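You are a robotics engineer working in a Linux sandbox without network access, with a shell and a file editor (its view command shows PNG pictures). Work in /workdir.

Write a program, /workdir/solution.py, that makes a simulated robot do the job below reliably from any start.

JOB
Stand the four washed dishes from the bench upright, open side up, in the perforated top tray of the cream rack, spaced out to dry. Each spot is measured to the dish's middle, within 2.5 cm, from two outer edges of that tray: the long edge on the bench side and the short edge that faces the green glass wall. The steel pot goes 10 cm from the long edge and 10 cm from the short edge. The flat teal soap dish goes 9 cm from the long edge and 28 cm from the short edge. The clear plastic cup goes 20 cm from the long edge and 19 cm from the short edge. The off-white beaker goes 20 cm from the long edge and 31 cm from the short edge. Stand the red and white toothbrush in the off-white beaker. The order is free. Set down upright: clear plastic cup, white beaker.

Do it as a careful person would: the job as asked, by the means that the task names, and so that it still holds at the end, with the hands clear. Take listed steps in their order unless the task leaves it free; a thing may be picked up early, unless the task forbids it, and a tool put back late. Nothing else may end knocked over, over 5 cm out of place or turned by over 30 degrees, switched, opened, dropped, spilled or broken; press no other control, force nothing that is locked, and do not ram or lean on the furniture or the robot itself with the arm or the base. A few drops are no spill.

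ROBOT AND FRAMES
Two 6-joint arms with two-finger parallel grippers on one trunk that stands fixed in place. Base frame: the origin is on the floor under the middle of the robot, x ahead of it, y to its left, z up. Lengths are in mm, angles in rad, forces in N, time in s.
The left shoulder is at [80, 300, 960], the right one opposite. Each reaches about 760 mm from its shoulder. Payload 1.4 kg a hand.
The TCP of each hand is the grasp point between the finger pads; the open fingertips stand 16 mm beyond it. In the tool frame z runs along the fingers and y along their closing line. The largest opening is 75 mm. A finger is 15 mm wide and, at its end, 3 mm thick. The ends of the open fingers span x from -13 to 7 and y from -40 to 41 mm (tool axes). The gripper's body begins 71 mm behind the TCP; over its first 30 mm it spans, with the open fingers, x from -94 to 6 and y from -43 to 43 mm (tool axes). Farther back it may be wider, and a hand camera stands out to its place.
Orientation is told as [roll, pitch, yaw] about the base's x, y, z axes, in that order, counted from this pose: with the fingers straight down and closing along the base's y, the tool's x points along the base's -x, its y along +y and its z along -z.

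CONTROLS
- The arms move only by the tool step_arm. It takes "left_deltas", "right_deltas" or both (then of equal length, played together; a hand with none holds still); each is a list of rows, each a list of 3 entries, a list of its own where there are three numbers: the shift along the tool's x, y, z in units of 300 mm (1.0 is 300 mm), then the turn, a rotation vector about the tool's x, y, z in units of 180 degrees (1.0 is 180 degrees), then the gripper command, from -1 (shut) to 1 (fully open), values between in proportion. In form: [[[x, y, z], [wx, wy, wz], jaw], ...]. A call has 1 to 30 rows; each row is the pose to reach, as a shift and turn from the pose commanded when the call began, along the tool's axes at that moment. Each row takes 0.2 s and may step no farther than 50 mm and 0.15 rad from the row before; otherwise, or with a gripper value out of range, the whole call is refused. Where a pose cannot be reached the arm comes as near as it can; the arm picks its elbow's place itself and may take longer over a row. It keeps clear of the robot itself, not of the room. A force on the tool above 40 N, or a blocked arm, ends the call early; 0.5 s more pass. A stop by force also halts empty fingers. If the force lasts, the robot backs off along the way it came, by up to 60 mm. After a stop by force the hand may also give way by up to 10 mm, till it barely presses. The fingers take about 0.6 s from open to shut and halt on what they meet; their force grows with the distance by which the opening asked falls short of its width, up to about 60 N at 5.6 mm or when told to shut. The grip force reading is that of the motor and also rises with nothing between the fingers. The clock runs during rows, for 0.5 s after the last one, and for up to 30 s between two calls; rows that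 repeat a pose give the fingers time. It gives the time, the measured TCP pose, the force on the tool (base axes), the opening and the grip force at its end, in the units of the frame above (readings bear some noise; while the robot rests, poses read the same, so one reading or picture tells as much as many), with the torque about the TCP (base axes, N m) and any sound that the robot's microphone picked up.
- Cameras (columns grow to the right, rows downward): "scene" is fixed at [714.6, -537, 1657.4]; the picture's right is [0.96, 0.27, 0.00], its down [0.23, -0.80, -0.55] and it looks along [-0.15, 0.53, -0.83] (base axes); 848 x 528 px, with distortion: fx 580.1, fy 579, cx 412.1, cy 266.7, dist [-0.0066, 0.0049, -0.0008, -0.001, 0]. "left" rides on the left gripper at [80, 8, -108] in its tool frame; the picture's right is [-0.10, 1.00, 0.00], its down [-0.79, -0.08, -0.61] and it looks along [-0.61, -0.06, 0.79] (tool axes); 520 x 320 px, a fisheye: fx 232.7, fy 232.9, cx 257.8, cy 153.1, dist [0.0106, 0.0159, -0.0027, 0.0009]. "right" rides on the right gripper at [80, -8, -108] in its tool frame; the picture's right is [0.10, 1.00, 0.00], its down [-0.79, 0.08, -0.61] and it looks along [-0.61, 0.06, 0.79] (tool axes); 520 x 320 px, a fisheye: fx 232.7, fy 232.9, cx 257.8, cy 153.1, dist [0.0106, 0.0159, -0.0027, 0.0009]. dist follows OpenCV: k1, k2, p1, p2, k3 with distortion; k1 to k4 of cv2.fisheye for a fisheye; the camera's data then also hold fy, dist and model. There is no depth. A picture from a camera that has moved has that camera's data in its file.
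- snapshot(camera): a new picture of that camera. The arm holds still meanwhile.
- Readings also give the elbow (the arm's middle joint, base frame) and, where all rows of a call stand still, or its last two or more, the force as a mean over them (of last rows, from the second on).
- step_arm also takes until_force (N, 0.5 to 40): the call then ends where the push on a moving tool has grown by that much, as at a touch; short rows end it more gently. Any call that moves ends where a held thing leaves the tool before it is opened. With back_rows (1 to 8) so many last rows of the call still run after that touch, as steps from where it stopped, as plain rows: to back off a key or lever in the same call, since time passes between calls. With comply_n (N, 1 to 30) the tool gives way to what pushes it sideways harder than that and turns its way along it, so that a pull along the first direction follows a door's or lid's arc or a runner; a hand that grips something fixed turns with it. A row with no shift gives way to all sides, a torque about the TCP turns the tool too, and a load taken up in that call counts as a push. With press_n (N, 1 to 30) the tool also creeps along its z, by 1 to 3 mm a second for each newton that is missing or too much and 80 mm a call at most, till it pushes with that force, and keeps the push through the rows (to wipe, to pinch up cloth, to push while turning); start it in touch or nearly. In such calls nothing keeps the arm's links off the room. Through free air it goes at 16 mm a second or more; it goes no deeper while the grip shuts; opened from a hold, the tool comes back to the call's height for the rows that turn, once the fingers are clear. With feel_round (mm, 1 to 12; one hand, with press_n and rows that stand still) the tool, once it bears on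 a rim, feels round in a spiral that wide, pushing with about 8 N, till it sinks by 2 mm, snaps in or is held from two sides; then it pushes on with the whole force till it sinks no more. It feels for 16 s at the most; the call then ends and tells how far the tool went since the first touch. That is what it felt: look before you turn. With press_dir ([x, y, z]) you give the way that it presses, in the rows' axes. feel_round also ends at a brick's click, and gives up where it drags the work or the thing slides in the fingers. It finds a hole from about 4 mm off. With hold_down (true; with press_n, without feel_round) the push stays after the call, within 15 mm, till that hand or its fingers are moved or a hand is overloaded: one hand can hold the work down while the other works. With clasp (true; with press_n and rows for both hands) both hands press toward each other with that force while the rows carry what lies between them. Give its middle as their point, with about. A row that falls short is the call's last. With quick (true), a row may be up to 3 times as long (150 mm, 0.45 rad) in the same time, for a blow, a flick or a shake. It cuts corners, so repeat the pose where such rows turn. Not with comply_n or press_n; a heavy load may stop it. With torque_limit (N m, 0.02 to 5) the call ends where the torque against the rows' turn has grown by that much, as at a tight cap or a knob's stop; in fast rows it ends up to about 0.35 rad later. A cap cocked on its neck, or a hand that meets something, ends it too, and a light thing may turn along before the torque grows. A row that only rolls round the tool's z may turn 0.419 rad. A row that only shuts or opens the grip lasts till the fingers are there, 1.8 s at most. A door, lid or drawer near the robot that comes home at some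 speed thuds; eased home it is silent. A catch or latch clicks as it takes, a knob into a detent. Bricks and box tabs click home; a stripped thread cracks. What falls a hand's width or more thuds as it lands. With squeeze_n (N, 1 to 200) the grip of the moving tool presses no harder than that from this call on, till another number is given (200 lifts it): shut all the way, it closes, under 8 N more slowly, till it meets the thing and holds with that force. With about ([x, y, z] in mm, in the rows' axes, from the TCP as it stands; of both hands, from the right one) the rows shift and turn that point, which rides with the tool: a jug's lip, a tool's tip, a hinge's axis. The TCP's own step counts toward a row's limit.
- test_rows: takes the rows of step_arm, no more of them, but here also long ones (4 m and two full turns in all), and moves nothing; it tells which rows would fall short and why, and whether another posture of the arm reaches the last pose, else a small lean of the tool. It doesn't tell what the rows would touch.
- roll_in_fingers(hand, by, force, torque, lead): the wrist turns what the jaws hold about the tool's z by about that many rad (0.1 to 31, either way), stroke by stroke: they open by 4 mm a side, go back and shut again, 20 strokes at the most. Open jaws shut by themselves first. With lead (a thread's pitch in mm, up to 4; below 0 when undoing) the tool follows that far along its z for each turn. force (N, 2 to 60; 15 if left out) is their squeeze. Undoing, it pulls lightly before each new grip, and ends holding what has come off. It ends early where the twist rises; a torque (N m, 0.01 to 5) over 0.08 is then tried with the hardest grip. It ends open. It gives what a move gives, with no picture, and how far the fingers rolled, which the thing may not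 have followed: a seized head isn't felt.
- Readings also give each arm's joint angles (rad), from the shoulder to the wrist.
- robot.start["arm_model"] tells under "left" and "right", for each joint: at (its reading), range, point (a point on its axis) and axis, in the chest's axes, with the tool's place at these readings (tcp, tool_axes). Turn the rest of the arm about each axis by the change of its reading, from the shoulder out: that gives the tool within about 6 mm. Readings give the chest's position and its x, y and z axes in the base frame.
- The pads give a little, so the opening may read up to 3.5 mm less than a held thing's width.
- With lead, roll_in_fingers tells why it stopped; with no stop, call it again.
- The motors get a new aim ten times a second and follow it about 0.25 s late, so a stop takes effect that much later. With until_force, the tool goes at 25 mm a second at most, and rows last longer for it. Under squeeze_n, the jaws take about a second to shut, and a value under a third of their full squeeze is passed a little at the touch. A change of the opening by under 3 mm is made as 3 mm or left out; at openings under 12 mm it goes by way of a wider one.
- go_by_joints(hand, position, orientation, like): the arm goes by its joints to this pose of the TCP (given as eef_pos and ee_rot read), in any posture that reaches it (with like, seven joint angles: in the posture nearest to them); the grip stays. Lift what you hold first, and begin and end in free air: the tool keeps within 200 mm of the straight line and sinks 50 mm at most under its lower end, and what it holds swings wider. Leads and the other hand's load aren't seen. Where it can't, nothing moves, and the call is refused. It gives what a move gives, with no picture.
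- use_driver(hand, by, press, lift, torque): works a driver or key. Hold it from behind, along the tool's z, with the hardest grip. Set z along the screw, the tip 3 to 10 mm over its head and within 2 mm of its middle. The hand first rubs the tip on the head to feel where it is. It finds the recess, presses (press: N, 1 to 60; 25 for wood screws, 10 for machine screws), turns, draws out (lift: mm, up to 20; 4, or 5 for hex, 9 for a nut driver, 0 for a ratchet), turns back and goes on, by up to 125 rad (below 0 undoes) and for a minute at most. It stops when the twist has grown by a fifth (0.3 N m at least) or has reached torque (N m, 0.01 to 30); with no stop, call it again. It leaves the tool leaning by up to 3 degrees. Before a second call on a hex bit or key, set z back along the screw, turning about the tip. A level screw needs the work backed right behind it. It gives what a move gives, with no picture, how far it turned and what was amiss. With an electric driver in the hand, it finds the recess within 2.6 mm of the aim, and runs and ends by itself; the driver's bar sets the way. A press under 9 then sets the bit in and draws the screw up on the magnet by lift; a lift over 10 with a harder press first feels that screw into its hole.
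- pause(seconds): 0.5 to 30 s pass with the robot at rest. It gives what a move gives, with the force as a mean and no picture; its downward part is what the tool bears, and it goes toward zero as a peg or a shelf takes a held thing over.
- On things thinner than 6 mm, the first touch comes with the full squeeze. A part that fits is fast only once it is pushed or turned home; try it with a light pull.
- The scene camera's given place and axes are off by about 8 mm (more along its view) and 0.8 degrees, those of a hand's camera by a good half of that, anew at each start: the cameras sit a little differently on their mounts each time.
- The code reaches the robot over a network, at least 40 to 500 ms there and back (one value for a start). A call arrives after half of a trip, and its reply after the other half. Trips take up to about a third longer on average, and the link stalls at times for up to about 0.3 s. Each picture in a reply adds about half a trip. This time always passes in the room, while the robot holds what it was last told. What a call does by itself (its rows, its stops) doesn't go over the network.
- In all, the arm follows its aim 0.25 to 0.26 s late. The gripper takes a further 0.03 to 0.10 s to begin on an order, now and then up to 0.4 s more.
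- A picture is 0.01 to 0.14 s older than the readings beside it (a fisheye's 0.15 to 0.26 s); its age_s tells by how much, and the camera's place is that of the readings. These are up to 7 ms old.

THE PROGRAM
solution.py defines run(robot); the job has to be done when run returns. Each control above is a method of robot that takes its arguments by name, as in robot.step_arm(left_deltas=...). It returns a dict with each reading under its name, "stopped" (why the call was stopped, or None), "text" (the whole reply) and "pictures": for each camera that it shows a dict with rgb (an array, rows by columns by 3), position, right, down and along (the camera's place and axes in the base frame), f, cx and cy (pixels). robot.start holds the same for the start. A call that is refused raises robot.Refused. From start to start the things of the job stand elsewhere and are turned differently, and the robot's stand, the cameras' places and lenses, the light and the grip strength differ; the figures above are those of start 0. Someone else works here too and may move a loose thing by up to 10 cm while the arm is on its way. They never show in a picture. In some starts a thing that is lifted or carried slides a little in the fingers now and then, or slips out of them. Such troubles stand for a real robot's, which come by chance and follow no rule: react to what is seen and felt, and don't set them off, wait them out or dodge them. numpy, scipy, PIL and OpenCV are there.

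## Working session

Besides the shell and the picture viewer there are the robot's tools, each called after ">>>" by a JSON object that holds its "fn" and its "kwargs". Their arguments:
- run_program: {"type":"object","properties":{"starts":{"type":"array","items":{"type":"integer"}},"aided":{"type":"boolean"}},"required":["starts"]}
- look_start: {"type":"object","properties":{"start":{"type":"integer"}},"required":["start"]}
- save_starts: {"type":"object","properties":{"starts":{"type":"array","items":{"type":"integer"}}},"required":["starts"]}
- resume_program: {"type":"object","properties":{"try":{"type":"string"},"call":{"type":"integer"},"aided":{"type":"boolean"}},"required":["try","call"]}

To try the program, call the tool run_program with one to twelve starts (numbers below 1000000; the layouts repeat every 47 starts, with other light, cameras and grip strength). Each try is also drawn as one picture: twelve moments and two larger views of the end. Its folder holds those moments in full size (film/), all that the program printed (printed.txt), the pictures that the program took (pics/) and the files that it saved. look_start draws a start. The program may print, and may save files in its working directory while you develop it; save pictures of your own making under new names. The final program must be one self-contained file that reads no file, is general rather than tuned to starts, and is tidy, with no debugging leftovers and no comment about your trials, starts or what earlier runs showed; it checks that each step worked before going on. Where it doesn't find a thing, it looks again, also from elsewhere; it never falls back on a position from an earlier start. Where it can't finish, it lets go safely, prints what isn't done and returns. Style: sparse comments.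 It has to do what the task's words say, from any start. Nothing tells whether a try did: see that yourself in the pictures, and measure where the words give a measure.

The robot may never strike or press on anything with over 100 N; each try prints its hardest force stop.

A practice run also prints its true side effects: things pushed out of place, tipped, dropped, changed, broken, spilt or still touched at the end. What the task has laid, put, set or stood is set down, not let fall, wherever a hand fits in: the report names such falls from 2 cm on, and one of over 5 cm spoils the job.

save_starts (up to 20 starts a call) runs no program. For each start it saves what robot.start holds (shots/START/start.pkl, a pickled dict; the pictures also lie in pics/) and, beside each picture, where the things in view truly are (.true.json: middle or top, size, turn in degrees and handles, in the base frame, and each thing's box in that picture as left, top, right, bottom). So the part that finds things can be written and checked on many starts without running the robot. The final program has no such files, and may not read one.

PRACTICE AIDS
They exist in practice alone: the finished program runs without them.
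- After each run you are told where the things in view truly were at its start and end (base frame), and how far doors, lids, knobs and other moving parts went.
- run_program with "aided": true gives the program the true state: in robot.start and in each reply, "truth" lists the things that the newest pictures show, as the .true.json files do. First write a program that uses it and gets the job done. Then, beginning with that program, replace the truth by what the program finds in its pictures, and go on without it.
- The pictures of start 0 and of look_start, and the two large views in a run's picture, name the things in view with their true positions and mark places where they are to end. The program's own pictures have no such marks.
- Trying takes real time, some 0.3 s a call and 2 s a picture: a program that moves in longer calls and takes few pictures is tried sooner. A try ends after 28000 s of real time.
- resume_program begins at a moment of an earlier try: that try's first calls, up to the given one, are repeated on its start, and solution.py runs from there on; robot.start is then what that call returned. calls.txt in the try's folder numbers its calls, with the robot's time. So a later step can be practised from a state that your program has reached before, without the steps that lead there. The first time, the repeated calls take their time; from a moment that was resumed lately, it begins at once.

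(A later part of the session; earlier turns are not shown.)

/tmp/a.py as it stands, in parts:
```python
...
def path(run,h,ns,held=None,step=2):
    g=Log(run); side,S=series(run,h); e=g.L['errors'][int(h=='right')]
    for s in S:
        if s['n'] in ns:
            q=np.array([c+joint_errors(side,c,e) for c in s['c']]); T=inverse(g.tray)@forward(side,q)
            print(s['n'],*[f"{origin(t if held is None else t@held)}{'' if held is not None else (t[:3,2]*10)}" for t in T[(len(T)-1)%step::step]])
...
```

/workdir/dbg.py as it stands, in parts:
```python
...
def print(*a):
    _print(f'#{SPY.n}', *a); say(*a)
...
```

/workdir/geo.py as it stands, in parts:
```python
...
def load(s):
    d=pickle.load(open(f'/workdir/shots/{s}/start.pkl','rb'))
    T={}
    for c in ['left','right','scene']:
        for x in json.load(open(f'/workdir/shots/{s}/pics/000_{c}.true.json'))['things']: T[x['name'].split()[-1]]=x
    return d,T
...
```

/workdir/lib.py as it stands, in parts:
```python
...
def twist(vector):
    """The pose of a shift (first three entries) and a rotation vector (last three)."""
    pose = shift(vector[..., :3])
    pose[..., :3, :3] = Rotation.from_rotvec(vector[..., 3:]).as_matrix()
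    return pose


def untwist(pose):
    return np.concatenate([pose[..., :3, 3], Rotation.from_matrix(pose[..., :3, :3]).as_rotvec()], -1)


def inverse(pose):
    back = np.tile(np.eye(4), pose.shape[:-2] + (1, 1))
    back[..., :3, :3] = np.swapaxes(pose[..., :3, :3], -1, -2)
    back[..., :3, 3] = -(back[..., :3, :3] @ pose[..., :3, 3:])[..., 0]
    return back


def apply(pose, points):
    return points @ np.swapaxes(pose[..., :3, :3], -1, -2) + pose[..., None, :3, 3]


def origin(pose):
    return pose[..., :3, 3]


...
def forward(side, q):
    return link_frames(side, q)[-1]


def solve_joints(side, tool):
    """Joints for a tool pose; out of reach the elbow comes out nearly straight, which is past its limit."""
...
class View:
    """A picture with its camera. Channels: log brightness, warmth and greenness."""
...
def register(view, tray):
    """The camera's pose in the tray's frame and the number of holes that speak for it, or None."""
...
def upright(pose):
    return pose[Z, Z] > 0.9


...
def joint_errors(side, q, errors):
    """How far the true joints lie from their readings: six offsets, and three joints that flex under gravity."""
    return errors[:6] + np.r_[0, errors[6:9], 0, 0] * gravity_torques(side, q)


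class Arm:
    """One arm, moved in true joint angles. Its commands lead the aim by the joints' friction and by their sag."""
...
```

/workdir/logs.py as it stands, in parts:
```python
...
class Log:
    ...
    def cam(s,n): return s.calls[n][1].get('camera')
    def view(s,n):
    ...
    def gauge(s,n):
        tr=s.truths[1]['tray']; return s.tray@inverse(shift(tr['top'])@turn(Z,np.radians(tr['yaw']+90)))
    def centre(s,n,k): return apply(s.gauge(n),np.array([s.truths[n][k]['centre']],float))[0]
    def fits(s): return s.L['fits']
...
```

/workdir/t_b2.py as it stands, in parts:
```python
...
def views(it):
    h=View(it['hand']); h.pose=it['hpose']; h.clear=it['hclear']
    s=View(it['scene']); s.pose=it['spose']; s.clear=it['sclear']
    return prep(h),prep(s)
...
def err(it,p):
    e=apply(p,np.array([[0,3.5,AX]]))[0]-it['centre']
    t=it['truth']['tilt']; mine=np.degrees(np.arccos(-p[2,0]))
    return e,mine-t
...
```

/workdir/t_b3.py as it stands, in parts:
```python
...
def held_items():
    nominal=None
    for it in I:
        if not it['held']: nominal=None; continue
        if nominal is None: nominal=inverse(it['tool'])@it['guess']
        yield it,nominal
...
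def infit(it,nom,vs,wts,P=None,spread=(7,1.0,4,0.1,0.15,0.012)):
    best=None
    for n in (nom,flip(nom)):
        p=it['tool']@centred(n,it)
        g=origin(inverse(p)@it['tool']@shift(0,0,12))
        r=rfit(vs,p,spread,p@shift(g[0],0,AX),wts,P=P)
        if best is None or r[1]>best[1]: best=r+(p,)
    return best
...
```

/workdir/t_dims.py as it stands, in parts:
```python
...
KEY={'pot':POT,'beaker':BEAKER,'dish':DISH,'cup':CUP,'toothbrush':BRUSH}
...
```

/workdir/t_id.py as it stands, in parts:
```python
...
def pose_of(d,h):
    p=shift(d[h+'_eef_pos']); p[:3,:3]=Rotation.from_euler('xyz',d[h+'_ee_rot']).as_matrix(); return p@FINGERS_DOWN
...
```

```bash
cd /workdir && cat > t_b4.py <<'E'
from t_b3 import *
for it,nom in held_items():
    if it['gap']>10 or it['truth']['tilt']<60: continue
    vs=views(it); p,m,q,p0=infit(it,nom,vs,(1,0)); e,t=err(it,p)
    name='left' if it['side']>0 else 'right'; r=it['read']
    qi=solve_joints(it['side'],pose_of(r,name)); j=np.array(r[name+'_joint angles'])
    er=it['errors'][int(it['side']<0)]
    d=origin(forward(it['side'],qi))-origin(pose_of(r,name))
    print(it['run'][9:],it['n'],name,'err',e,'q',np.degrees(qi),'read',np.degrees(j),'ikres',d,'offs',np.degrees(er[:6]))
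E
python3 t_b4.py
```

```text
190 141 left err [ 2.9 -0.5 -0.5] q [-26.8  65.8  35.6  46.1  14.1 -20.5] read [ 26.8  65.7   0.   35.9  45.8 104.2  20.5] ikres [ 0. -0. -0.] offs [-0.2 -0.  -0.4  0.1  1.  -1.8]
52 152 right err [ 1.7  1.5 -3.1] q [ 25.8  64.1  40.8  39.4 -14.3  18.2] read [ 25.8  64.    0.   41.2  39.1 104.3  18.2] ikres [0. 0. 0.] offs [ 1.7 -0.3 -0.7 -1.6 -1.6  1.3]
60 135 right err [ 9.8 -0.7  2. ] q [ 25.7  67.3  30.9  47.5 -12.1  23.3] read [ 25.7  67.2   0.   31.2  47.3 102.1  23.2] ikres [ 0. -0.  0.] offs [ 0.8 -0.2 -0.2  2.7 -2.8 -0.7]
1005 148 right err [9.6 5.3 2.2] q [ 26.9  66.8  31.6  46.4 -14.6  23.8] read [ 26.9  66.8   0.   31.6  46.4 104.5  23.8] ikres [ 0.  0. -0.] offs [ 0.2 -0.1 -0.1  3.3 -0.3 -0.8]
1052 134 right err [ 2.1  1.1 -1.5] q [ 27.4  56.7  54.1  29.9 -16.4  21.8] read [ 27.4  56.7   0.   54.2  29.8 106.4  21.8] ikres [0. 0. 0.] offs [-0.2  0.1 -0.2  3.  -0.2 -1.1]
1414 144 right err [ 2.2  1.7 -0.4] q [ 25.8  65.9  37.3  40.5 -14.9  22. ] read [ 25.8  65.8   0.   37.5  40.4 104.8  22. ] ikres [-0. -0.  0.] offs [ 2.   0.  -1.  -2.1 -1.4 -2.7]
1466 146 right err [ 1.9  1.5 -2.1] q [ 25.6  61.   47.   34.8 -13.2  21.7] read [ 25.6  61.1   0.   46.8  34.9 103.2  21.7] ikres [0. 0. 0.] offs [ 1.5  0.4 -0.9  0.4 -3.  -1.5]
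1525 142 right err [ 3.7 -0.4  0.3] q [ 27.3  58.8  49.9  30.3 -15.8  19.3] read [ 27.3  58.8   0.   50.1  30.2 105.8  19.3] ikres [0. 0. 0.] offs [-1.4 -0.1 -0.   2.7 -0.   0.6]
1623 140 right err [-0.2  1.6  5. ] q [ 21.   61.4  46.4  38.9 -11.7  15.8] read [ 21.   61.3   0.   46.6  38.8 101.7  15.7] ikres [ 0.  0. -0.] offs [ 2.6 -0.7 -0.4 -4.1 -0.7 -0.7]
1673 137 left err [ 2.1 -0.6  0.8] q [-27.3  66.3  36.6  40.9  18.2 -15.8] read [ 27.3  66.4   0.   36.6  40.8 108.2  15.8] ikres [0. 0. 0.] offs [ 0.4  0.  -0.4 -0.7 -0.9 -4.8]
1723 156 left err [ 1.5  1.3 -0.2] q [-26.3  66.3  36.9  41.3  15.8 -21. ] read [ 26.3  66.5   0.   36.7  41.5 105.8  21.1] ikres [-0.  0.  0.] offs [-0.4  0.2 -0.7 -1.3  0.5  0.3]
1772 172 right err [ 2.5 -0.3 -1.5] q [ 20.6  65.8  35.8  47.8 -10.5  18.2] read [ 20.6  65.8   0.   35.9  47.7 100.5  18.2] ikres [-0.  0.  0.] offs [-0.8 -0.3 -0.7 -1.5 -2.1 -0.2]
1828 143 left err [ 2.6  1.6 -0.9] q [ -7.1  57.1  49.1  50.4  22.2 -47.1] read [  7.   57.1   0.   49.1  50.5 112.1  47.1] ikres [-0.  0.  0.] offs [ 1.   0.3 -0.2  2.3  1.1 -0.1]
1879 156 left err [ 9.1 -1.9  8.1] q [-26.4  65.4  34.4  43.2  13.4 -21. ] read [ 26.4  65.5   0.   34.2  43.4 103.4  21. ] ikres [-0.  0.  0.] offs [ 0.7  0.8 -0.8  3.8  0.6  0.4]
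2360 136 right err [27.7 14.5  6.9] q [ 26.2  71.3  20.5  54.9 -11.6  22.7] read [ 26.2  72.8   0.   17.5  56.5 101.6  22.7] ikres [-0.5 -0.3 -0.2] offs [-2.5  0.5  0.1  4.7 -2.2  0. ]
2360 150 right err [26.1 11.5  7. ] q [25.7 72.6 21.4 56.3 -8.4 21.6] read [25.8 73.3  0.  19.9 57.1 98.5 21.7] ikres [ 0. -0.  0.] offs [-2.5  0.5  0.1  4.7 -2.2  0. ]
2360 153 right err [25.8 12.1  4.3] q [25.5 69.8 20.5 57.6 -8.1 22. ] read [25.5 71.5  0.  17.2 59.3 98.  22. ] ikres [-0.6 -0.3 -0.2] offs [-2.5  0.5  0.1  4.7 -2.2  0. ]
2360 156 right err [24.4 12.6  4.7] q [25.5 66.4 21.5 57.  -8.  21.6] read [25.5 66.8  0.  20.8 57.5 97.9 21.6] ikres [-0. -0.  0.] offs [-2.5  0.5  0.1  4.7 -2.2  0. ]
2411 139 right err [ 2.6  2.6 -0.7] q [ 26.3  66.6  37.3  42.  -16.   20.9] read [ 26.3  66.7   0.   37.   42.2 106.   20.9] ikres [ 0. -0.  0.] offs [ 0.1 -0.1 -1.  -2.  -0.6 -0.4]
2459 143 right err [ 2.2  0.8 -2.2] q [ 25.4  65.2  39.5  39.2 -13.8  19.7] read [ 25.4  65.2   0.   39.5  39.2 103.8  19.6] ikres [ 0. -0.  0.] offs [ 0.3 -0.6 -0.5 -1.9 -1.6 -0. ]
2507 137 right err [ 0.3  0.4 -1.1] q [ 26.9  58.1  51.7  30.8 -15.7  19.2] read [ 26.9  58.    0.   51.8  30.8 105.6  19.1] ikres [ 0.  0. -0.] offs [-0.4  0.  -0.1  2.3 -0.9  1.4]
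2557 163 right err [ 2.4  2.  -0.6] q [ 26.7  67.4  32.9  49.3 -14.5  24.6] read [ 26.7  67.6   0.   32.4  49.6 104.6  24.7] ikres [ 0.  0. -0.] offs [ 0.5 -0.2 -0.4 -0.5 -0.7 -1.4]
2605 146 right err [ 1.5  1.9 -2.3] q [ 26.4  64.4  40.9  39.9 -15.8  18.4] read [ 26.4  64.2   0.   41.3  39.6 105.8  18.4] ikres [ 0.  0. -0.] offs [ 0.3 -0.7  0.  -1.7 -0.4  1.9]
2654 172 right err [17.5 -6.9  8.7] q [26.7 68.1 27.9 50.7 -3.7  9.2] read [26.7 68.1  0.  27.9 50.7 93.8  9.3] ikres [ 0. -0. -0.] offs [ 0.5 -0.4  0.1  4.  -1.3 -0.3]
2654 188 right err [ 2.6 -0.3  4. ] q [ 26.3  44.1  86.5 -11.8  -0.9   1.7] read [ 26.3  44.1   0.   86.5 -11.9  90.9   1.7] ikres [ 0. -0.  0.] offs [ 0.5 -0.4  0.1  4.  -1.3 -0.3]
2654 191 right err [ 0.8 -0.3  3.8] q [ 26.2  41.3  86.7 -11.6  -0.2   1.8] read [ 26.2  41.3   0.   86.7 -11.5  90.1   1.8] ikres [ 0. -0. -0.] offs [ 0.5 -0.4  0.1  4.  -1.3 -0.3]
2654 195 right err [0.6 3.  2.9] q [ 26.6  43.7  86.9 -11.6  -2.2   1.7] read [ 26.6  43.7   0.   86.9 -11.6  92.1   1.7] ikres [-0. -0.  0.] offs [ 0.5 -0.4  0.1  4.  -1.3 -0.3]
2753 151 right err [1.1 1.9 0.4] q [ 26.3  63.7  41.   38.2 -15.6  22.6] read [ 26.3  63.7   0.   41.1  38.1 105.4  22.6] ikres [ 0. -0.  0.] offs [ 0.1  0.1 -0.7 -0.7 -0.4 -2.9]
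2802 150 right err [ 1.1  1.9 -2.3] q [ 30.6  68.1  32.7  42.  -14.2  15.5] read [ 30.6  68.3   0.   32.3  42.3 104.2  15.5] ikres [-0. -0.  0.] offs [ 0.  -0.5 -0.3 -1.9  1.8 -0.6]
```

```bash
cd /workdir && cat > t_far.py <<'E'
from logs import *
import os
np.set_printoptions(precision=1,suppress=True,linewidth=200)
R=[]
for run in sorted(os.listdir('runs')):
    if not os.path.exists(f'runs/{run}/log.pkl') or int(run[:3])<13 or 16<=int(run[:3])<=22: continue
    g=Log(run); last=None
    for f in g.fits():
        n=f[0]
        if n==last or f[1]=='toothbrush' or g.cam(n+1)!='scene' or f[4][1]<0.3: continue
        last=n; th=KEY[f[1]]; name=g.cam(n); side=1 if name=='left' else -1
        if not upright(f[4][0]): continue
        e=apply(f[4][0],th.anchor[None])[0]-g.centre(n+1,f[1]); r=g.reads[n]
        j=np.array(r[name+'_joint angles']); q=solve_joints(side,pose_of(r,name)); er=g.L['errors'][int(side<0)]
        rad=np.array([np.cos(q[0]),np.sin(q[0]),0])
        R.append((run[9:],n,f[1],len(f[2]),side,q,j,er,e@rad,e@np.cross([0,0,1],rad),e[2],r[name+'_wrist_force'],origin(pose_of(r,name))))
pickle.dump(R,open('far.pkl','wb'))
R.sort(key=lambda r:-abs(r[8]))
for r in R[:45]: print(r[0],r[1],r[2],r[3],r[4],np.degrees(r[5]),'offs',np.degrees(r[7][:6]),'err',np.array(r[8:11]),'F',r[11])
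print(len(R))
print('straight ones')
R.sort(key=lambda r:r[5][2])
for r in R[:40]: print(r[0],r[1],r[2],r[3],r[4],np.degrees(r[5]),'offs',np.degrees(r[7][:6]),'err',np.array(r[8:11]))
E
python3 t_far.py
```

```text
2360 78 cup 2 -1 [ 20.9  69.6  22.   54.2 -15.   26.1] offs [-2.5  0.5  0.1  4.7 -2.2  0. ] err [31.3  2.3  4.2] F [-4.5, -1.4, -0.6]
2360 72 cup 1 -1 [ 22.   59.9  42.7  40.4 -16.1  27.8] offs [-2.5  0.5  0.1  4.7 -2.2  0. ] err [23.8 -1.1  0.5] F [-13.1, -5.1, -1.0]
2654 289 pot 2 -1 [ 17.3  67.3  25.5  53.4   6.1 -16.8] offs [ 0.5 -0.4  0.1  4.  -1.3 -0.3] err [ 22.2 -14.7  -2.7] F [8.8, 3.4, -1.5]
2360 69 cup 1 -1 [ 22.7  53.1  50.4  39.9 -16.4  28.3] offs [-2.5  0.5  0.1  4.7 -2.2  0. ] err [19.8  1.8  0. ] F [-0.7, -0.4, 0.5]
2654 77 cup 2 -1 [ 22.7  68.2  29.4  37.3  19.7 -18.7] offs [ 0.5 -0.4  0.1  4.  -1.3 -0.3] err [ 11.9 -15.1   6.3] F [9.6, 3.7, -1.4]
1052 48 dish 2 1 [-6.3 67.3 32.  47.1 -8.7 79.5] offs [-1.1  1.2 -0.3  3.6  3.   3.4] err [10.4  9.1  7.2] F [3.5, -0.7, -2.1]
105 171 pot 2 -1 [  4.3  62.6  40.5  42.4  21.1 -37.5] offs [-0.6 -0.4  0.5  2.3  0.3  2. ] err [ 8.9 -0.6 -1.2] F [6.0, 1.0, -3.7]
24 214 pot 2 -1 [  7.6  58.7  53.9  26.1  25.  -32.1] offs [-0.2 -0.2 -0.5 -0.8  0.3  3.1] err [ 8.2  1.9 -0.6] F [7.3, 1.0, -4.1]
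2411 39 dish 1 1 [ -3.5  61.4  38.4  62.5 -18.1  85.8] offs [ 0.3 -1.  -0.  -3.3 -0.9  1.4] err [-7.2  0.4  4.8] F [-13.8, 0.7, -1.9]
1005 115 beaker 2 1 [-18.4  62.4  37.4  33.9 -17.2  10.2] offs [-1.1  1.1 -0.3  3.6  3.   4.1] err [ 7.1  6.2 -0.1] F [12.1, -4.0, -0.6]
1052 102 beaker 2 1 [-18.5  65.7  32.8  36.2 -17.1  11.3] offs [-1.1  1.2 -0.3  3.6  3.   3.4] err [  6.9   8.2 -12. ] F [7.5, -1.3, -2.3]
2411 42 dish 1 1 [ -4.3  62.   41.4  59.  -18.1  85.2] offs [ 0.3 -1.  -0.  -3.3 -0.9  1.4] err [-6.7 -1.   3.2] F [7.1, 0.6, 1.7]
2654 70 cup 1 -1 [ 21.8  60.   49.6  24.1  20.9 -20.1] offs [ 0.5 -0.4  0.1  4.  -1.3 -0.3] err [ 6.7 -2.1  3.4] F [-9.8, -3.2, -1.1]
2360 48 dish 2 1 [-8.5 61.4 52.3 30.9  2.9 82.7] offs [-4.4  0.5 -1.6 -2.6  3.4 -0.2] err [-6.4 10.5  1.7] F [-4.2, 1.3, -0.8]
2360 42 dish 1 1 [-9.  58.2 60.8 25.1  2.8 82.9] offs [-4.4  0.5 -1.6 -2.6  3.4 -0.2] err [-6.3 13.3  2.1] F [-10.3, 0.9, -0.1]
60 48 dish 2 1 [-11.1  68.3  37.1  30.7  -1.   77.5] offs [ 0.5  0.9 -0.5  4.  -0.4  2.7] err [ 6.2 11.6  5.8] F [14.1, -3.3, -1.5]
2654 217 beaker 1 1 [-25.4  18.  100.3  58.    1.4 -25.5] offs [ 0.9 -0.1  0.8  3.  -1.4  0.8] err [-6.2 -1.9  2.2] F [1.1, 0.4, 1.6]
2411 105 beaker 2 1 [-17.7  66.   34.9  35.6 -32.2  26.2] offs [ 0.3 -1.  -0.  -3.3 -0.9  1.4] err [-6.1 -0.2  4.2] F [-6.5, 1.1, -2.4]
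2360 39 dish 1 1 [-9.3 52.1 68.4 23.   2.9 82.8] offs [-4.4  0.5 -1.6 -2.6  3.4 -0.2] err [-6.  11.3  2. ] F [-1.6, 0.9, 1.8]
24 99 beaker 1 1 [-10.2  65.2  56.8 -17.4 -10.4   3. ] offs [ 0.5 -0.1 -0.6  0.   0.5 -0.3] err [-5.9  1.6 -1.3] F [-12.1, 2.8, 0.6]
1772 57 dish 1 1 [-14.6  61.4  55.   26.8  -1.2  79. ] offs [-1.1  0.6 -1.4 -3.4  0.3  0.4] err [-5.9  6.5  0.5] F [-10.8, 2.5, 0.4]
1005 119 beaker 2 1 [-26.4  15.9 102.6  61.1 -46.8  89.9] offs [-1.1  1.1 -0.3  3.6  3.   4.1] err [-5.8  1.8 -0.9] F [7.2, -1.1, -0.1]
2654 106 beaker 2 1 [ -4.4  65.8  41.   13.  -21.5  13.1] offs [ 0.9 -0.1  0.8  3.  -1.4  0.8] err [ 5.8 14.8  3.8] F [1.5, -1.1, -2.5]
105 98 beaker 1 1 [-22.7  51.8  53.9  35.9   5.   -9.3] offs [-0.5  0.1 -0.6  3.   2.5 -1.5] err [-5.8  5.5 -6.7] F [-10.1, 2.9, -1.5]
24 111 beaker 1 1 [-10.2  64.7  57.8 -17.9 -10.4   2.9] offs [ 0.5 -0.1 -0.6  0.   0.5 -0.3] err [-5.7  2.1 -1.3] F [-10.9, 3.4, 1.3]
148 259 pot 1 -1 [  5.6  58.5  45.7  52.4  15.9 -38.4] offs [ 2.5 -0.3 -1.  -3.1 -0.5  1.2] err [-5.7 -1.4 -1.6] F [-13.7, -1.9, -0.3]
148 265 pot 2 -1 [  6.3  64.2  33.1  61.   15.5 -36.6] offs [ 2.5 -0.3 -1.  -3.1 -0.5  1.2] err [-5.6 -2.4  2.8] F [-2.2, 0.5, -4.7]
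2360 109 beaker 2 1 [-27.3   5.5 117.3  37.4 -39.3  53.5] offs [-4.4  0.5 -1.6 -2.6  3.4 -0.2] err [ 5.6 -8.9 -0.5] F [3.2, -2.1, -0.9]
1525 42 dish 1 1 [ -5.4  39.4  87.7  19.8 -14.6 -13.6] offs [-0.8 -0.4  0.1  0.5  0.5 -1. ] err [-5.5  1.3  0.1] F [-7.0, 1.1, -0.2]
190 163 pot 1 -1 [ 12.2  54.8  45.8  52.1  20.2 -33. ] offs [ 1.7  0.5 -0.3  0.6 -4.  -6.1] err [-5.4  0.9 -8.1] F [-13.7, -3.8, -1.9]
2654 42 dish 1 1 [  4.1  47.6  71.2  27.  -18.2  -6.3] offs [ 0.9 -0.1  0.8  3.  -1.4  0.8] err [-5.3  2.   0.4] F [-5.7, 0.7, 0.9]
190 166 pot 1 -1 [ 12.7  57.   48.4  47.4  20.4 -32.7] offs [ 1.7  0.5 -0.3  0.6 -4.  -6.1] err [-5.3  2.  -7.7] F [1.6, 0.1, 2.0]
2654 223 beaker 2 1 [-25.4  17.8  98.5  61.1   1.5 -24.7] offs [ 0.9 -0.1  0.8  3.  -1.4  0.8] err [-5.2 -1.2  1.5] F [-2.5, 1.9, -2.6]
1414 42 dish 1 1 [-21.1  52.3  60.8  46.2   7.5  70.3] offs [ 1.9  0.5 -0.3  1.7 -0.7  0.4] err [-5.2  1.8  0.6] F [-2.2, 0.3, 2.1]
60 104 beaker 2 1 [-20.1  61.1  41.5  26.1 -14.   10.1] offs [ 0.5  0.9 -0.5  4.  -0.4  2.7] err [5.2 9.4 2.3] F [1.4, 0.5, -2.9]
148 92 cup 2 -1 [ 42.3  -4.  143.9 -10.5  -1.    0.8] offs [ 2.5 -0.3 -1.  -3.1 -0.5  1.2] err [5.1 2.2 2.3] F [0.0, -0.1, -1.2]
2654 39 dish 1 1 [  4.8  44.6  71.6  29.7 -18.2  -6. ] offs [ 0.9 -0.1  0.8  3.  -1.4  0.8] err [-5.   2.   0.7] F [-7.6, -0.9, 0.3]
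24 218 pot 2 -1 [ 23.4  13.7 121.7   7.2  32.2 -47.4] offs [-0.2 -0.2 -0.5 -0.8  0.3  3.1] err [ 5.   2.5 -0.2] F [7.9, 1.3, -2.3]
1414 79 cup 2 -1 [ 12.2  63.4  40.1  39.8  26.2 -25.5] offs [ 2.   0.  -1.  -2.1 -1.4 -2.7] err [ 4.9  2.5 -5.8] F [-2.6, -0.6, -2.1]
24 108 beaker 1 1 [-10.2  59.1  67.5 -21.9 -10.4   3. ] offs [ 0.5 -0.1 -0.6  0.   0.5 -0.3] err [-4.9  2.2 -1. ] F [-7.0, 2.3, 2.0]
24 96 beaker 1 1 [-10.1  59.5  66.6 -20.7 -10.6   3. ] offs [ 0.5 -0.1 -0.6  0.   0.5 -0.3] err [-4.9  2.2 -1.2] F [-9.4, 1.7, 1.6]
2411 48 dish 2 1 [ -4.8  66.3  30.8  64.8 -17.8  85.1] offs [ 0.3 -1.  -0.  -3.3 -0.9  1.4] err [-4.8  0.5  3.4] F [-6.0, -0.7, -2.6]
1414 39 dish 1 1 [-21.2  51.   57.6  50.6   7.5  70. ] offs [ 1.9  0.5 -0.3  1.7 -0.7  0.4] err [-4.8 -0.4  1.1] F [-12.1, 4.6, -1.0]
1772 100 cup 1 -1 [  7.6  55.7  47.4  62.6 -10.2  36.7] offs [-0.8 -0.3 -0.7 -1.5 -2.1 -0.2] err [-4.7 -2.  -0.9] F [1.0, 1.3, 1.5]
1574 44 dish 1 1 [-13.2  47.9  68.8  43.9   5.   77.7] offs [ 1.2  0.2 -0.5 -0.5 -0.8  0.6] err [-4.7  2.8 -1.4] F [-1.8, -0.2, 2.9]
495
straight ones
2360 78 cup 2 -1 [ 20.9  69.6  22.   54.2 -15.   26.1] offs [-2.5  0.5  0.1  4.7 -2.2  0. ] err [31.3  2.3  4.2]
2654 289 pot 2 -1 [ 17.3  67.3  25.5  53.4   6.1 -16.8] offs [ 0.5 -0.4  0.1  4.  -1.3 -0.3] err [ 22.2 -14.7  -2.7]
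1879 191 pot 2 -1 [ 15.5  66.2  28.4  55.3  14.3 -25. ] offs [ 2.   0.5 -0.8  1.9 -4.2 -1.9] err [ 0.9 -5.9  1.4]
2654 77 cup 2 -1 [ 22.7  68.2  29.4  37.3  19.7 -18.7] offs [ 0.5 -0.4  0.1  4.  -1.3 -0.3] err [ 11.9 -15.1   6.3]
2459 51 dish 2 1 [-7.2 68.3 30.8 52.4 -7.8 79.1] offs [-0.9  0.2 -1.2 -1.7  1.8  4.1] err [-0.2 -0.4  5.4]
2411 48 dish 2 1 [ -4.8  66.3  30.8  64.8 -17.8  85.1] offs [ 0.3 -1.  -0.  -3.3 -0.9  1.4] err [-4.8  0.5  3.4]
1466 88 cup 2 -1 [ 12.7  65.6  31.8  48.6  25.1 -27.5] offs [ 1.5  0.4 -0.9  0.4 -3.  -1.5] err [-2.9 -0.9 -2.5]
1623 50 dish 2 1 [-19.2  65.6  32.   57.3  -3.6  71.7] offs [ 2.7  0.4 -0.1  2.4  0.5  0. ] err [0.1 2.6 7.3]
1052 48 dish 2 1 [-6.3 67.3 32.  47.1 -8.7 79.5] offs [-1.1  1.2 -0.3  3.6  3.   3.4] err [10.4  9.1  7.2]
148 50 dish 2 1 [ -3.   66.7  32.3  56.7 -31.1  79.9] offs [ 1.1  0.4 -0.7  2.6  3.2  5.4] err [ 2.4 -2.3  4.9]
1574 150 pot 2 -1 [  0.5  62.7  32.8  62.4  18.4 -39.5] offs [ 1.1 -0.2 -0.3 -2.7 -1.4 -1.9] err [1.6 0.3 1.9]
1052 102 beaker 2 1 [-18.5  65.7  32.8  36.2 -17.1  11.3] offs [-1.1  1.2 -0.3  3.6  3.   3.4] err [  6.9   8.2 -12. ]
105 77 cup 2 -1 [18.6 64.7 32.9 34.8 -6.2  3.8] offs [-0.6 -0.4  0.5  2.3  0.3  2. ] err [4.4 1.4 1.3]
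148 265 pot 2 -1 [  6.3  64.2  33.1  61.   15.5 -36.6] offs [ 2.5 -0.3 -1.  -3.1 -0.5  1.2] err [-5.6 -2.4  2.8]
1574 80 cup 2 -1 [12.8 64.5 33.2 49.3 -0.3  4.2] offs [ 1.1 -0.2 -0.3 -2.7 -1.4 -1.9] err [-1.8  1.6  1.1]
1828 80 cup 2 1 [-4.8 63.8 34.  45.3 -6.6  8.3] offs [ 1.   0.3 -0.2  2.3  1.1 -0.1] err [3.3 2.  4. ]
2411 175 pot 2 -1 [  6.2  62.3  34.6  58.9  15.8 -35.4] offs [ 0.1 -0.1 -1.  -2.  -0.6 -0.4] err [-0.  -2.1 -1.9]
190 175 pot 2 -1 [ 13.6  63.4  34.9  56.9  19.2 -31. ] offs [ 1.7  0.5 -0.3  0.6 -4.  -6.1] err [ 2.5  0.2 -8.3]
2411 105 beaker 2 1 [-17.7  66.   34.9  35.6 -32.2  26.2] offs [ 0.3 -1.  -0.  -3.3 -0.9  1.4] err [-6.1 -0.2  4.2]
1673 75 cup 2 -1 [ 22.2  66.2  35.4  32.9  20.1 -15.6] offs [-0.5 -0.6 -0.1 -0.7  0.6 -3.1] err [-0.4 -1.2 -0.9]
2753 188 pot 2 -1 [  2.4  61.1  35.4  65.3  24.3 -56.4] offs [ 0.1  0.1 -0.7 -0.7 -0.4 -2.9] err [ 1.9  0.6 -2.5]
52 186 pot 2 -1 [  7.6  63.7  35.7  55.4  11.1 -27.2] offs [ 1.7 -0.3 -0.7 -1.6 -1.6  1.3] err [-0.1 -2.  -6.4]
1466 182 pot 2 -1 [  8.7  61.8  36.   52.1   6.8 -13.8] offs [ 1.5  0.4 -0.9  0.4 -3.  -1.5] err [ 0.3 -3.1 -3.6]
1879 91 cup 2 -1 [19.8 69.7 36.1 14.  12.1 -2.6] offs [ 2.   0.5 -0.8  1.9 -4.2 -1.9] err [ 1.4 -1.5  2.4]
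6 81 cup 2 -1 [  7.9  67.7  36.3  28.1  43.  -30.6] offs [-0.9 -0.1 -0.1  1.4 -0.6 -1.7] err [-0.5 -0.8 -1. ]
1466 60 dish 2 1 [-0.3 64.5 36.4 58.5 -3.1 85.6] offs [-1.1  0.6 -0.8  1.6  3.3  3.6] err [2.4 3.3 2.2]
17 78 cup 2 -1 [18.6 63.7 36.6 30.5 -4.9 16.1] offs [-0.8 -0.  -0.1 -0.7 -1.1 -2.6] err [-1.1 -0.1 -0.8]
1574 107 beaker 2 1 [-24.5  59.9  36.6  52.4   3.6  -4.2] offs [ 1.2  0.2 -0.5 -0.5 -0.8  0.6] err [-1.1 -0.5 -2.2]
1723 84 cup 2 -1 [ 22.   65.4  36.6  31.7  20.9 -17.3] offs [-0.6 -0.3 -0.5 -0.4 -0.2 -1.2] err [-1.3 -1.6  0.9]
190 49 dish 2 1 [-27.3  66.   36.8  45.8  30.9 -10.7] offs [-0.2 -0.  -0.4  0.1  1.  -1.8] err [-1.7  1.1  0.6]
1525 79 cup 2 -1 [ 20.2  61.9  36.9  44.5 -10.6  15.2] offs [-1.4 -0.1 -0.   2.7 -0.   0.6] err [ 1.7 -0.1  1.8]
60 48 dish 2 1 [-11.1  68.3  37.1  30.7  -1.   77.5] offs [ 0.5  0.9 -0.5  4.  -0.4  2.7] err [ 6.2 11.6  5.8]
17 118 beaker 2 1 [-10.1  70.4  37.3   6.4 -18.8   4.7] offs [-1.3  0.1 -1.1 -2.7  0.7  1.8] err [-1.2 -1.6 -0. ]
1005 115 beaker 2 1 [-18.4  62.4  37.4  33.9 -17.2  10.2] offs [-1.1  1.1 -0.3  3.6  3.   4.1] err [ 7.1  6.2 -0.1]
2557 110 beaker 2 1 [-19.1  65.1  37.8  28.3  -8.3   6.1] offs [ 0.2 -0.4 -0.1  0.6  0.7  0.5] err [ 1.4 -0.7  1.7]
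6 178 pot 2 -1 [  3.8  64.1  37.8  44.9  21.9 -33.8] offs [-0.9 -0.1 -0.1  1.4 -0.6 -1.7] err [ 3.7 -0.6 -2.4]
1466 116 beaker 2 1 [-17.5  62.3  38.   35.3 -18.1  11.7] offs [-1.1  0.6 -0.8  1.6  3.3  3.6] err [ 0.5 -2.2  0.8]
190 80 cup 2 1 [-22.2  66.   38.1  27.8 -30.5  25.6] offs [-0.2 -0.  -0.4  0.1  1.  -1.8] err [-0.6 -1.4 -1. ]
1772 206 pot 2 -1 [  2.1  60.9  38.2  54.4  13.9 -30. ] offs [-0.8 -0.3 -0.7 -1.5 -2.1 -0.2] err [ 0.8 -4.5 -3.5]
1414 182 pot 2 -1 [  5.5  60.9  38.3  56.2  16.5 -33.7] offs [ 2.   0.  -1.  -2.1 -1.4 -2.7] err [ 2.2 -1.4 -2.8]
```

```bash
cd /workdir; cat > t_sights.py <<'E'
from logs import *
import os
np.set_printoptions(precision=1,suppress=True,linewidth=200)
S={}
for run in sorted(os.listdir('runs')):
    if not os.path.exists(f'runs/{run}/log.pkl') or int(run[:3])<13 or 16<=int(run[:3])<=22: continue
    g=Log(run); out={'left':[],'right':[]}
    for n,(k,kw,r) in g.calls.items():
        if k!='snapshot' or kw['camera']=='scene': continue
        name=kw['camera']; i=int(name=='right'); v=g.view(n)
        f=register(v,g.tray)
        if f:
            q=solve_joints(1-2*i,View(r['pictures'][name]).pose@inverse(g.L['mounts'][i]))
            out[name].append((n,q,f[0],f[1],g.reads[n][name+'_finger_gap']))
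    pads={}
    for i,name in enumerate(('left','right')):
        class R: start=g.L['start']
        pads[name]=Arm(R,name,1-2*i).pads_in_view
    S[run]=dict(sights=out,tray=g.tray,errors=g.L['errors'],mounts=g.L['mounts'],pads=pads,gauge=g.gauge(1))
    print(run,len(out['left']),len(out['right']),flush=True)
pickle.dump(S,open('sights.pkl','wb'))
E
time python3 t_sights.py | tr '\n' ';'; cat > t_s2.py <<'E'
from logs import *
np.set_printoptions(precision=1,suppress=True,linewidth=200)
S=pickle.load(open('sights.pkl','rb'))
for run,name in (('023_start2360','right'),('023_start2360','left'),('023_start2654','right'),('014_start1052','left')):
    s=S[run]; i=int(name=='right'); side=1-2*i; e=s['errors'][i]
    print(run,name,np.degrees(e[:6]),e[6:9]*1000,e[9:12],np.degrees(e[12:]),'gauge',untwist(s['gauge']))
    for n,q,seen,votes,gap in s['sights'][name]:
        cam=forward(side,q+joint_errors(side,q,e))@s['mounts'][i]@twist(e[9:]); true=s['tray']@seen
        print('  ',n,np.degrees(q),'res',origin(cam)-origin(true),np.degrees(Rotation.from_matrix(cam[:3,:3]@true[:3,:3].T).as_rotvec()),round(votes))
E
python3 t_s2.py
```

```text
013_start105 8 8;013_start148 11 12;013_start17 7 9;013_start190 10 8;013_start24 7 7;013_start52 10 10;013_start6 7 9;013_start60 7 9;014_start1005 10 9;014_start1052 8 9;015_start1414 10 9;015_start1466 7 9;015_start1525 8 9;015_start1574 8 8;015_start1623 12 8;015_start1673 9 7;015_start1723 8 8;015_start1772 7 10;015_start1828 11 7;015_start1879 9 7;023_start2360 8 17;023_start2411 7 8;023_start2459 12 11;023_start2507 9 9;023_start2557 7 8;023_start2605 9 8;023_start2654 13 10;023_start2705 7 8;023_start2753 8 12;023_start2802 7 8;023_start2360 right [-2.5  0.5  0.1  4.7 -2.2  0. ] [0.4 1.5 1.2] [ 0.9 -3.5 10.4] [-0.   0.3 -0. ] gauge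 [-7.6 25.5  0.   0.   0.  -0.1]
   21 [40.4  6.  88.7 59.3  2.  -0.5] res [ 12.2 -12.4  -1.5] [0.2 0.  2.9] 201
   23 [  8.6 -30.4 144.8  26.9  36.6  95.1] res [ 11.  -14.5   0.9] [-0.1  0.3  2.6] 246
   25 [ 65.9 -27.9 134.4  21.5 -24.4 -45. ] res [ 13.2 -12.6   1.9] [0.5 0.1 2.4] 152
   27 [-4.8 27.2 88.3 72.1 57.3 39.6] res [13.5 -9.1 -3.3] [-0.1  0.7  3. ] 241
   29 [ 63.   37.8  57.4  72.5 -25.  -45. ] res [ 4.  -8.4  0.8] [ 0.7 -0.1  3.1] 90
   31 [ 49.8 -16.5 117.3  48.9 -24.2  76.4] res [  8.7 -15.8   1.3] [ 0.2 -0.1  2.5] 195
   33 [  7.  -12.7 114.   39.4  36.9   8.8] res [ 16.  -14.5  -2.5] [-0.1  0.2  2.7] 133
   82 [ 45.4  -2.8 129.   13.2  -0.2   5.5] res [  8.  -12.2  -0.3] [ 0.4 -0.2  2.9] 145
   140 [ 72.8  19.2  82.6  60.  -44.6 -99. ] res [ 0.7 -9.2  3.8] [ 0.6 -0.3  3. ] 114
   146 [ 75.   22.4  98.5  38.7 -49.1 -95.8] res [ -0.2 -10.7   5.5] [ 0.9 -0.   2.9] 119
   164 [ 34.1  12.1 105.6  56.9   2.4  77.3] res [-3.2 -0.  -1.2] [0.1 0.3 0.7] 122
   167 [ 34.6  13.  109.8  51.4   2.4  77.7] res [-4.4 -0.1 -1.9] [ 0.2 -0.1  0.7] 114
   174 [ 35.1  12.1 109.   53.8   1.8  78.3] res [-4.1 -0.2 -0.4] [0.1 0.1 0.7] 110
   178 [39.6 20.2 96.1 60.2  3.2 82.5] res [-4.1  0.5 -0.5] [0.2 0.3 0.7] 126
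   332 [ 18.7  37.1 130.5 -59.9  77.2  53. ] res [-4.7  2.6 -3.3] [ 0.6 -0.4  0.1] 84
   335 [ 22.1  38.8 129.5 -63.5  74.6  56.6] res [-4.9  2.9 -2.7] [ 0.5 -0.4  0. ] 71
   347 [ 18.5  37.1 129.7 -59.1  77.4  52.6] res [-4.8  2.3 -3.6] [ 0.6 -0.4  0.1] 72
023_start2360 left [-4.4  0.5 -1.6 -2.6  3.4 -0.2] [0.4 1.2 1. ] [-0.8  3.5 -7.3] [0.  0.4 0.3] gauge [-7.6 25.5  0.   0.   0.  -0.1]
   6 [-47.2  10.8  83.   54.1  -6.1 -15.3] res [  2.1 -12.    0.8] [-0.2  0.2  2.5] 163
   8 [-24.4  -8.2 137.1   7.  -42.9 -71.5] res [  3.4 -14.5   0.8] [0.1 0.3 2.5] 193
   10 [-43.1  38.9  53.8  76.5  -9.8  94.6] res [ 1.1  1.1 -1.6] [-0.1 -0.3  2.2] 239
   12 [-39.9 -15.  121.6  34.4 -18.6  66.8] res [-2.1 -5.6 -0.9] [-0.1  0.1  2.6] 186
   14 [-23.1  38.5  50.8  79.5 -32.  -38.4] res [ 2.2 -5.1 -3.1] [-0.   0.2  2.3] 209
   16 [-50.6  -3.8 119.4  27.8  12.2 -82. ] res [  7.5 -15.6   1. ] [-0.3 -0.2  2.7] 211
   18 [-60.2  35.2  62.9  78.7  28.3 -43.2] res [  4.3 -12.2  -1.6] [-0.2 -0.6  2.1] 245
   362 [-46.7   3.6 128.3  21.6   8.1  50.7] res [ 0.9  0.7 -0. ] [-0.  -0.3 -0.2] 107
023_start2654 right [ 0.5 -0.4  0.1  4.  -1.3 -0.3] [0.3 1.1 1.1] [-0.1 -1.8 -3.4] [0.5 0.1 0. ] gauge [-14.5   0.6   0.    0.    0.   -0. ]
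   21 [35.8 14.8 84.8 56.1  3.7 -4.4] res [ 0.5  0.3 -0.2] [-0.1  0.2  0. ] 244
   23 [ 35.8 -24.9 141.9   5.3  23.8 -96. ] res [-0.2  0.8  0.4] [-0.  -0.1  0. ] 250
   25 [ 12.4 -10.7 127.6  27.1  27.8  77.4] res [-1.1  0.4 -1. ] [-0.2 -0.1 -0.1] 147
   27 [54.4 43.9 47.3 71.  -4.7 -1.6] res [-0.1  0.1  0. ] [ 0.1  0.1 -0. ] 184
   29 [ 56.8  -5.3 113.1  23.7 -13.7 -47.1] res [-0.3  0.2 -0. ] [ 0.1 -0.1 -0.1] 211
   31 [ 66.6  24.9  86.6  62.5 -36.6 -79.2] res [ 1.4 -0.8  0.6] [0.1 0.3 0.1] 194
   33 [ 44.4   3.5 108.3  28.8   6.4  93.7] res [0.4 0.1 0. ] [ 0.1  0.1 -0.2] 225
   176 [  77.    38.4   49.2   71.6  -31.1 -104.5] res [1.8 0.5 2.2] [ 0.2  0.3 -0. ] 118
   184 [  77.2   34.5   73.    47.3  -35.  -103. ] res [ 0.4 -1.2  2.9] [0.5 0.2 0.1] 124
   261 [  79.6   35.8   57.2   59.2  -49.9 -106.4] res [ 3.2 -0.5  3.3] [ 0.2  0.4 -0.2] 126
014_start1052 left [-1.1  1.2 -0.3  3.6  3.   3.4] [-1.   1.1  0.9] [ 0.5  0.5 -5.2] [-0.1  0.   0.3] gauge [-12.   -0.5   0.    0.    0.   -0. ]
   6 [-46.9  10.6  83.6  53.5  -5.6 -15.4] res [ 1.5  0.5 -0.7] [-0.2  0.3 -0.2] 202
   8 [-24.6  -8.5 136.3   1.7 -42.7 -74.5] res [-1.1  0.8  1.4] [-0.   0.4  0.2] 197
   10 [-66.1  -8.6 126.8   9.2  31.6  56.1] res [-0.4  1.   1.6] [-0.1 -0.1  0.2] 217
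   12 [-21.2  42.8  45.7  72.2 -41.7 -62. ] res [ 3.8  0.6 -1.9] [0.1 0.2 0. ] 195
   14 [-44.3  40.8  50.5  71.   -9.4  90.4] res [ 0.3 -0.6  0.2] [-0.4 -0.3 -0.5] 240
   16 [-51.7  -5.  119.4  21.5  13.4 -85.4] res [-1.2 -0.7  0.2] [-0.1  0.1  0.2] 198
   18 [-61.1  34.3  62.5  72.2  28.2 -46. ] res [-2.   2.2 -0.3] [-0.1 -0.2 -0.4] 233
   52 [-44.1  25.   94.8  38.7   0.9  42.4] res [-1.2  0.8 -0.8] [-0.2 -0.1 -0.5] 72
real	0m57.264s
user	1m48.591s
sys	0m0.628s
```

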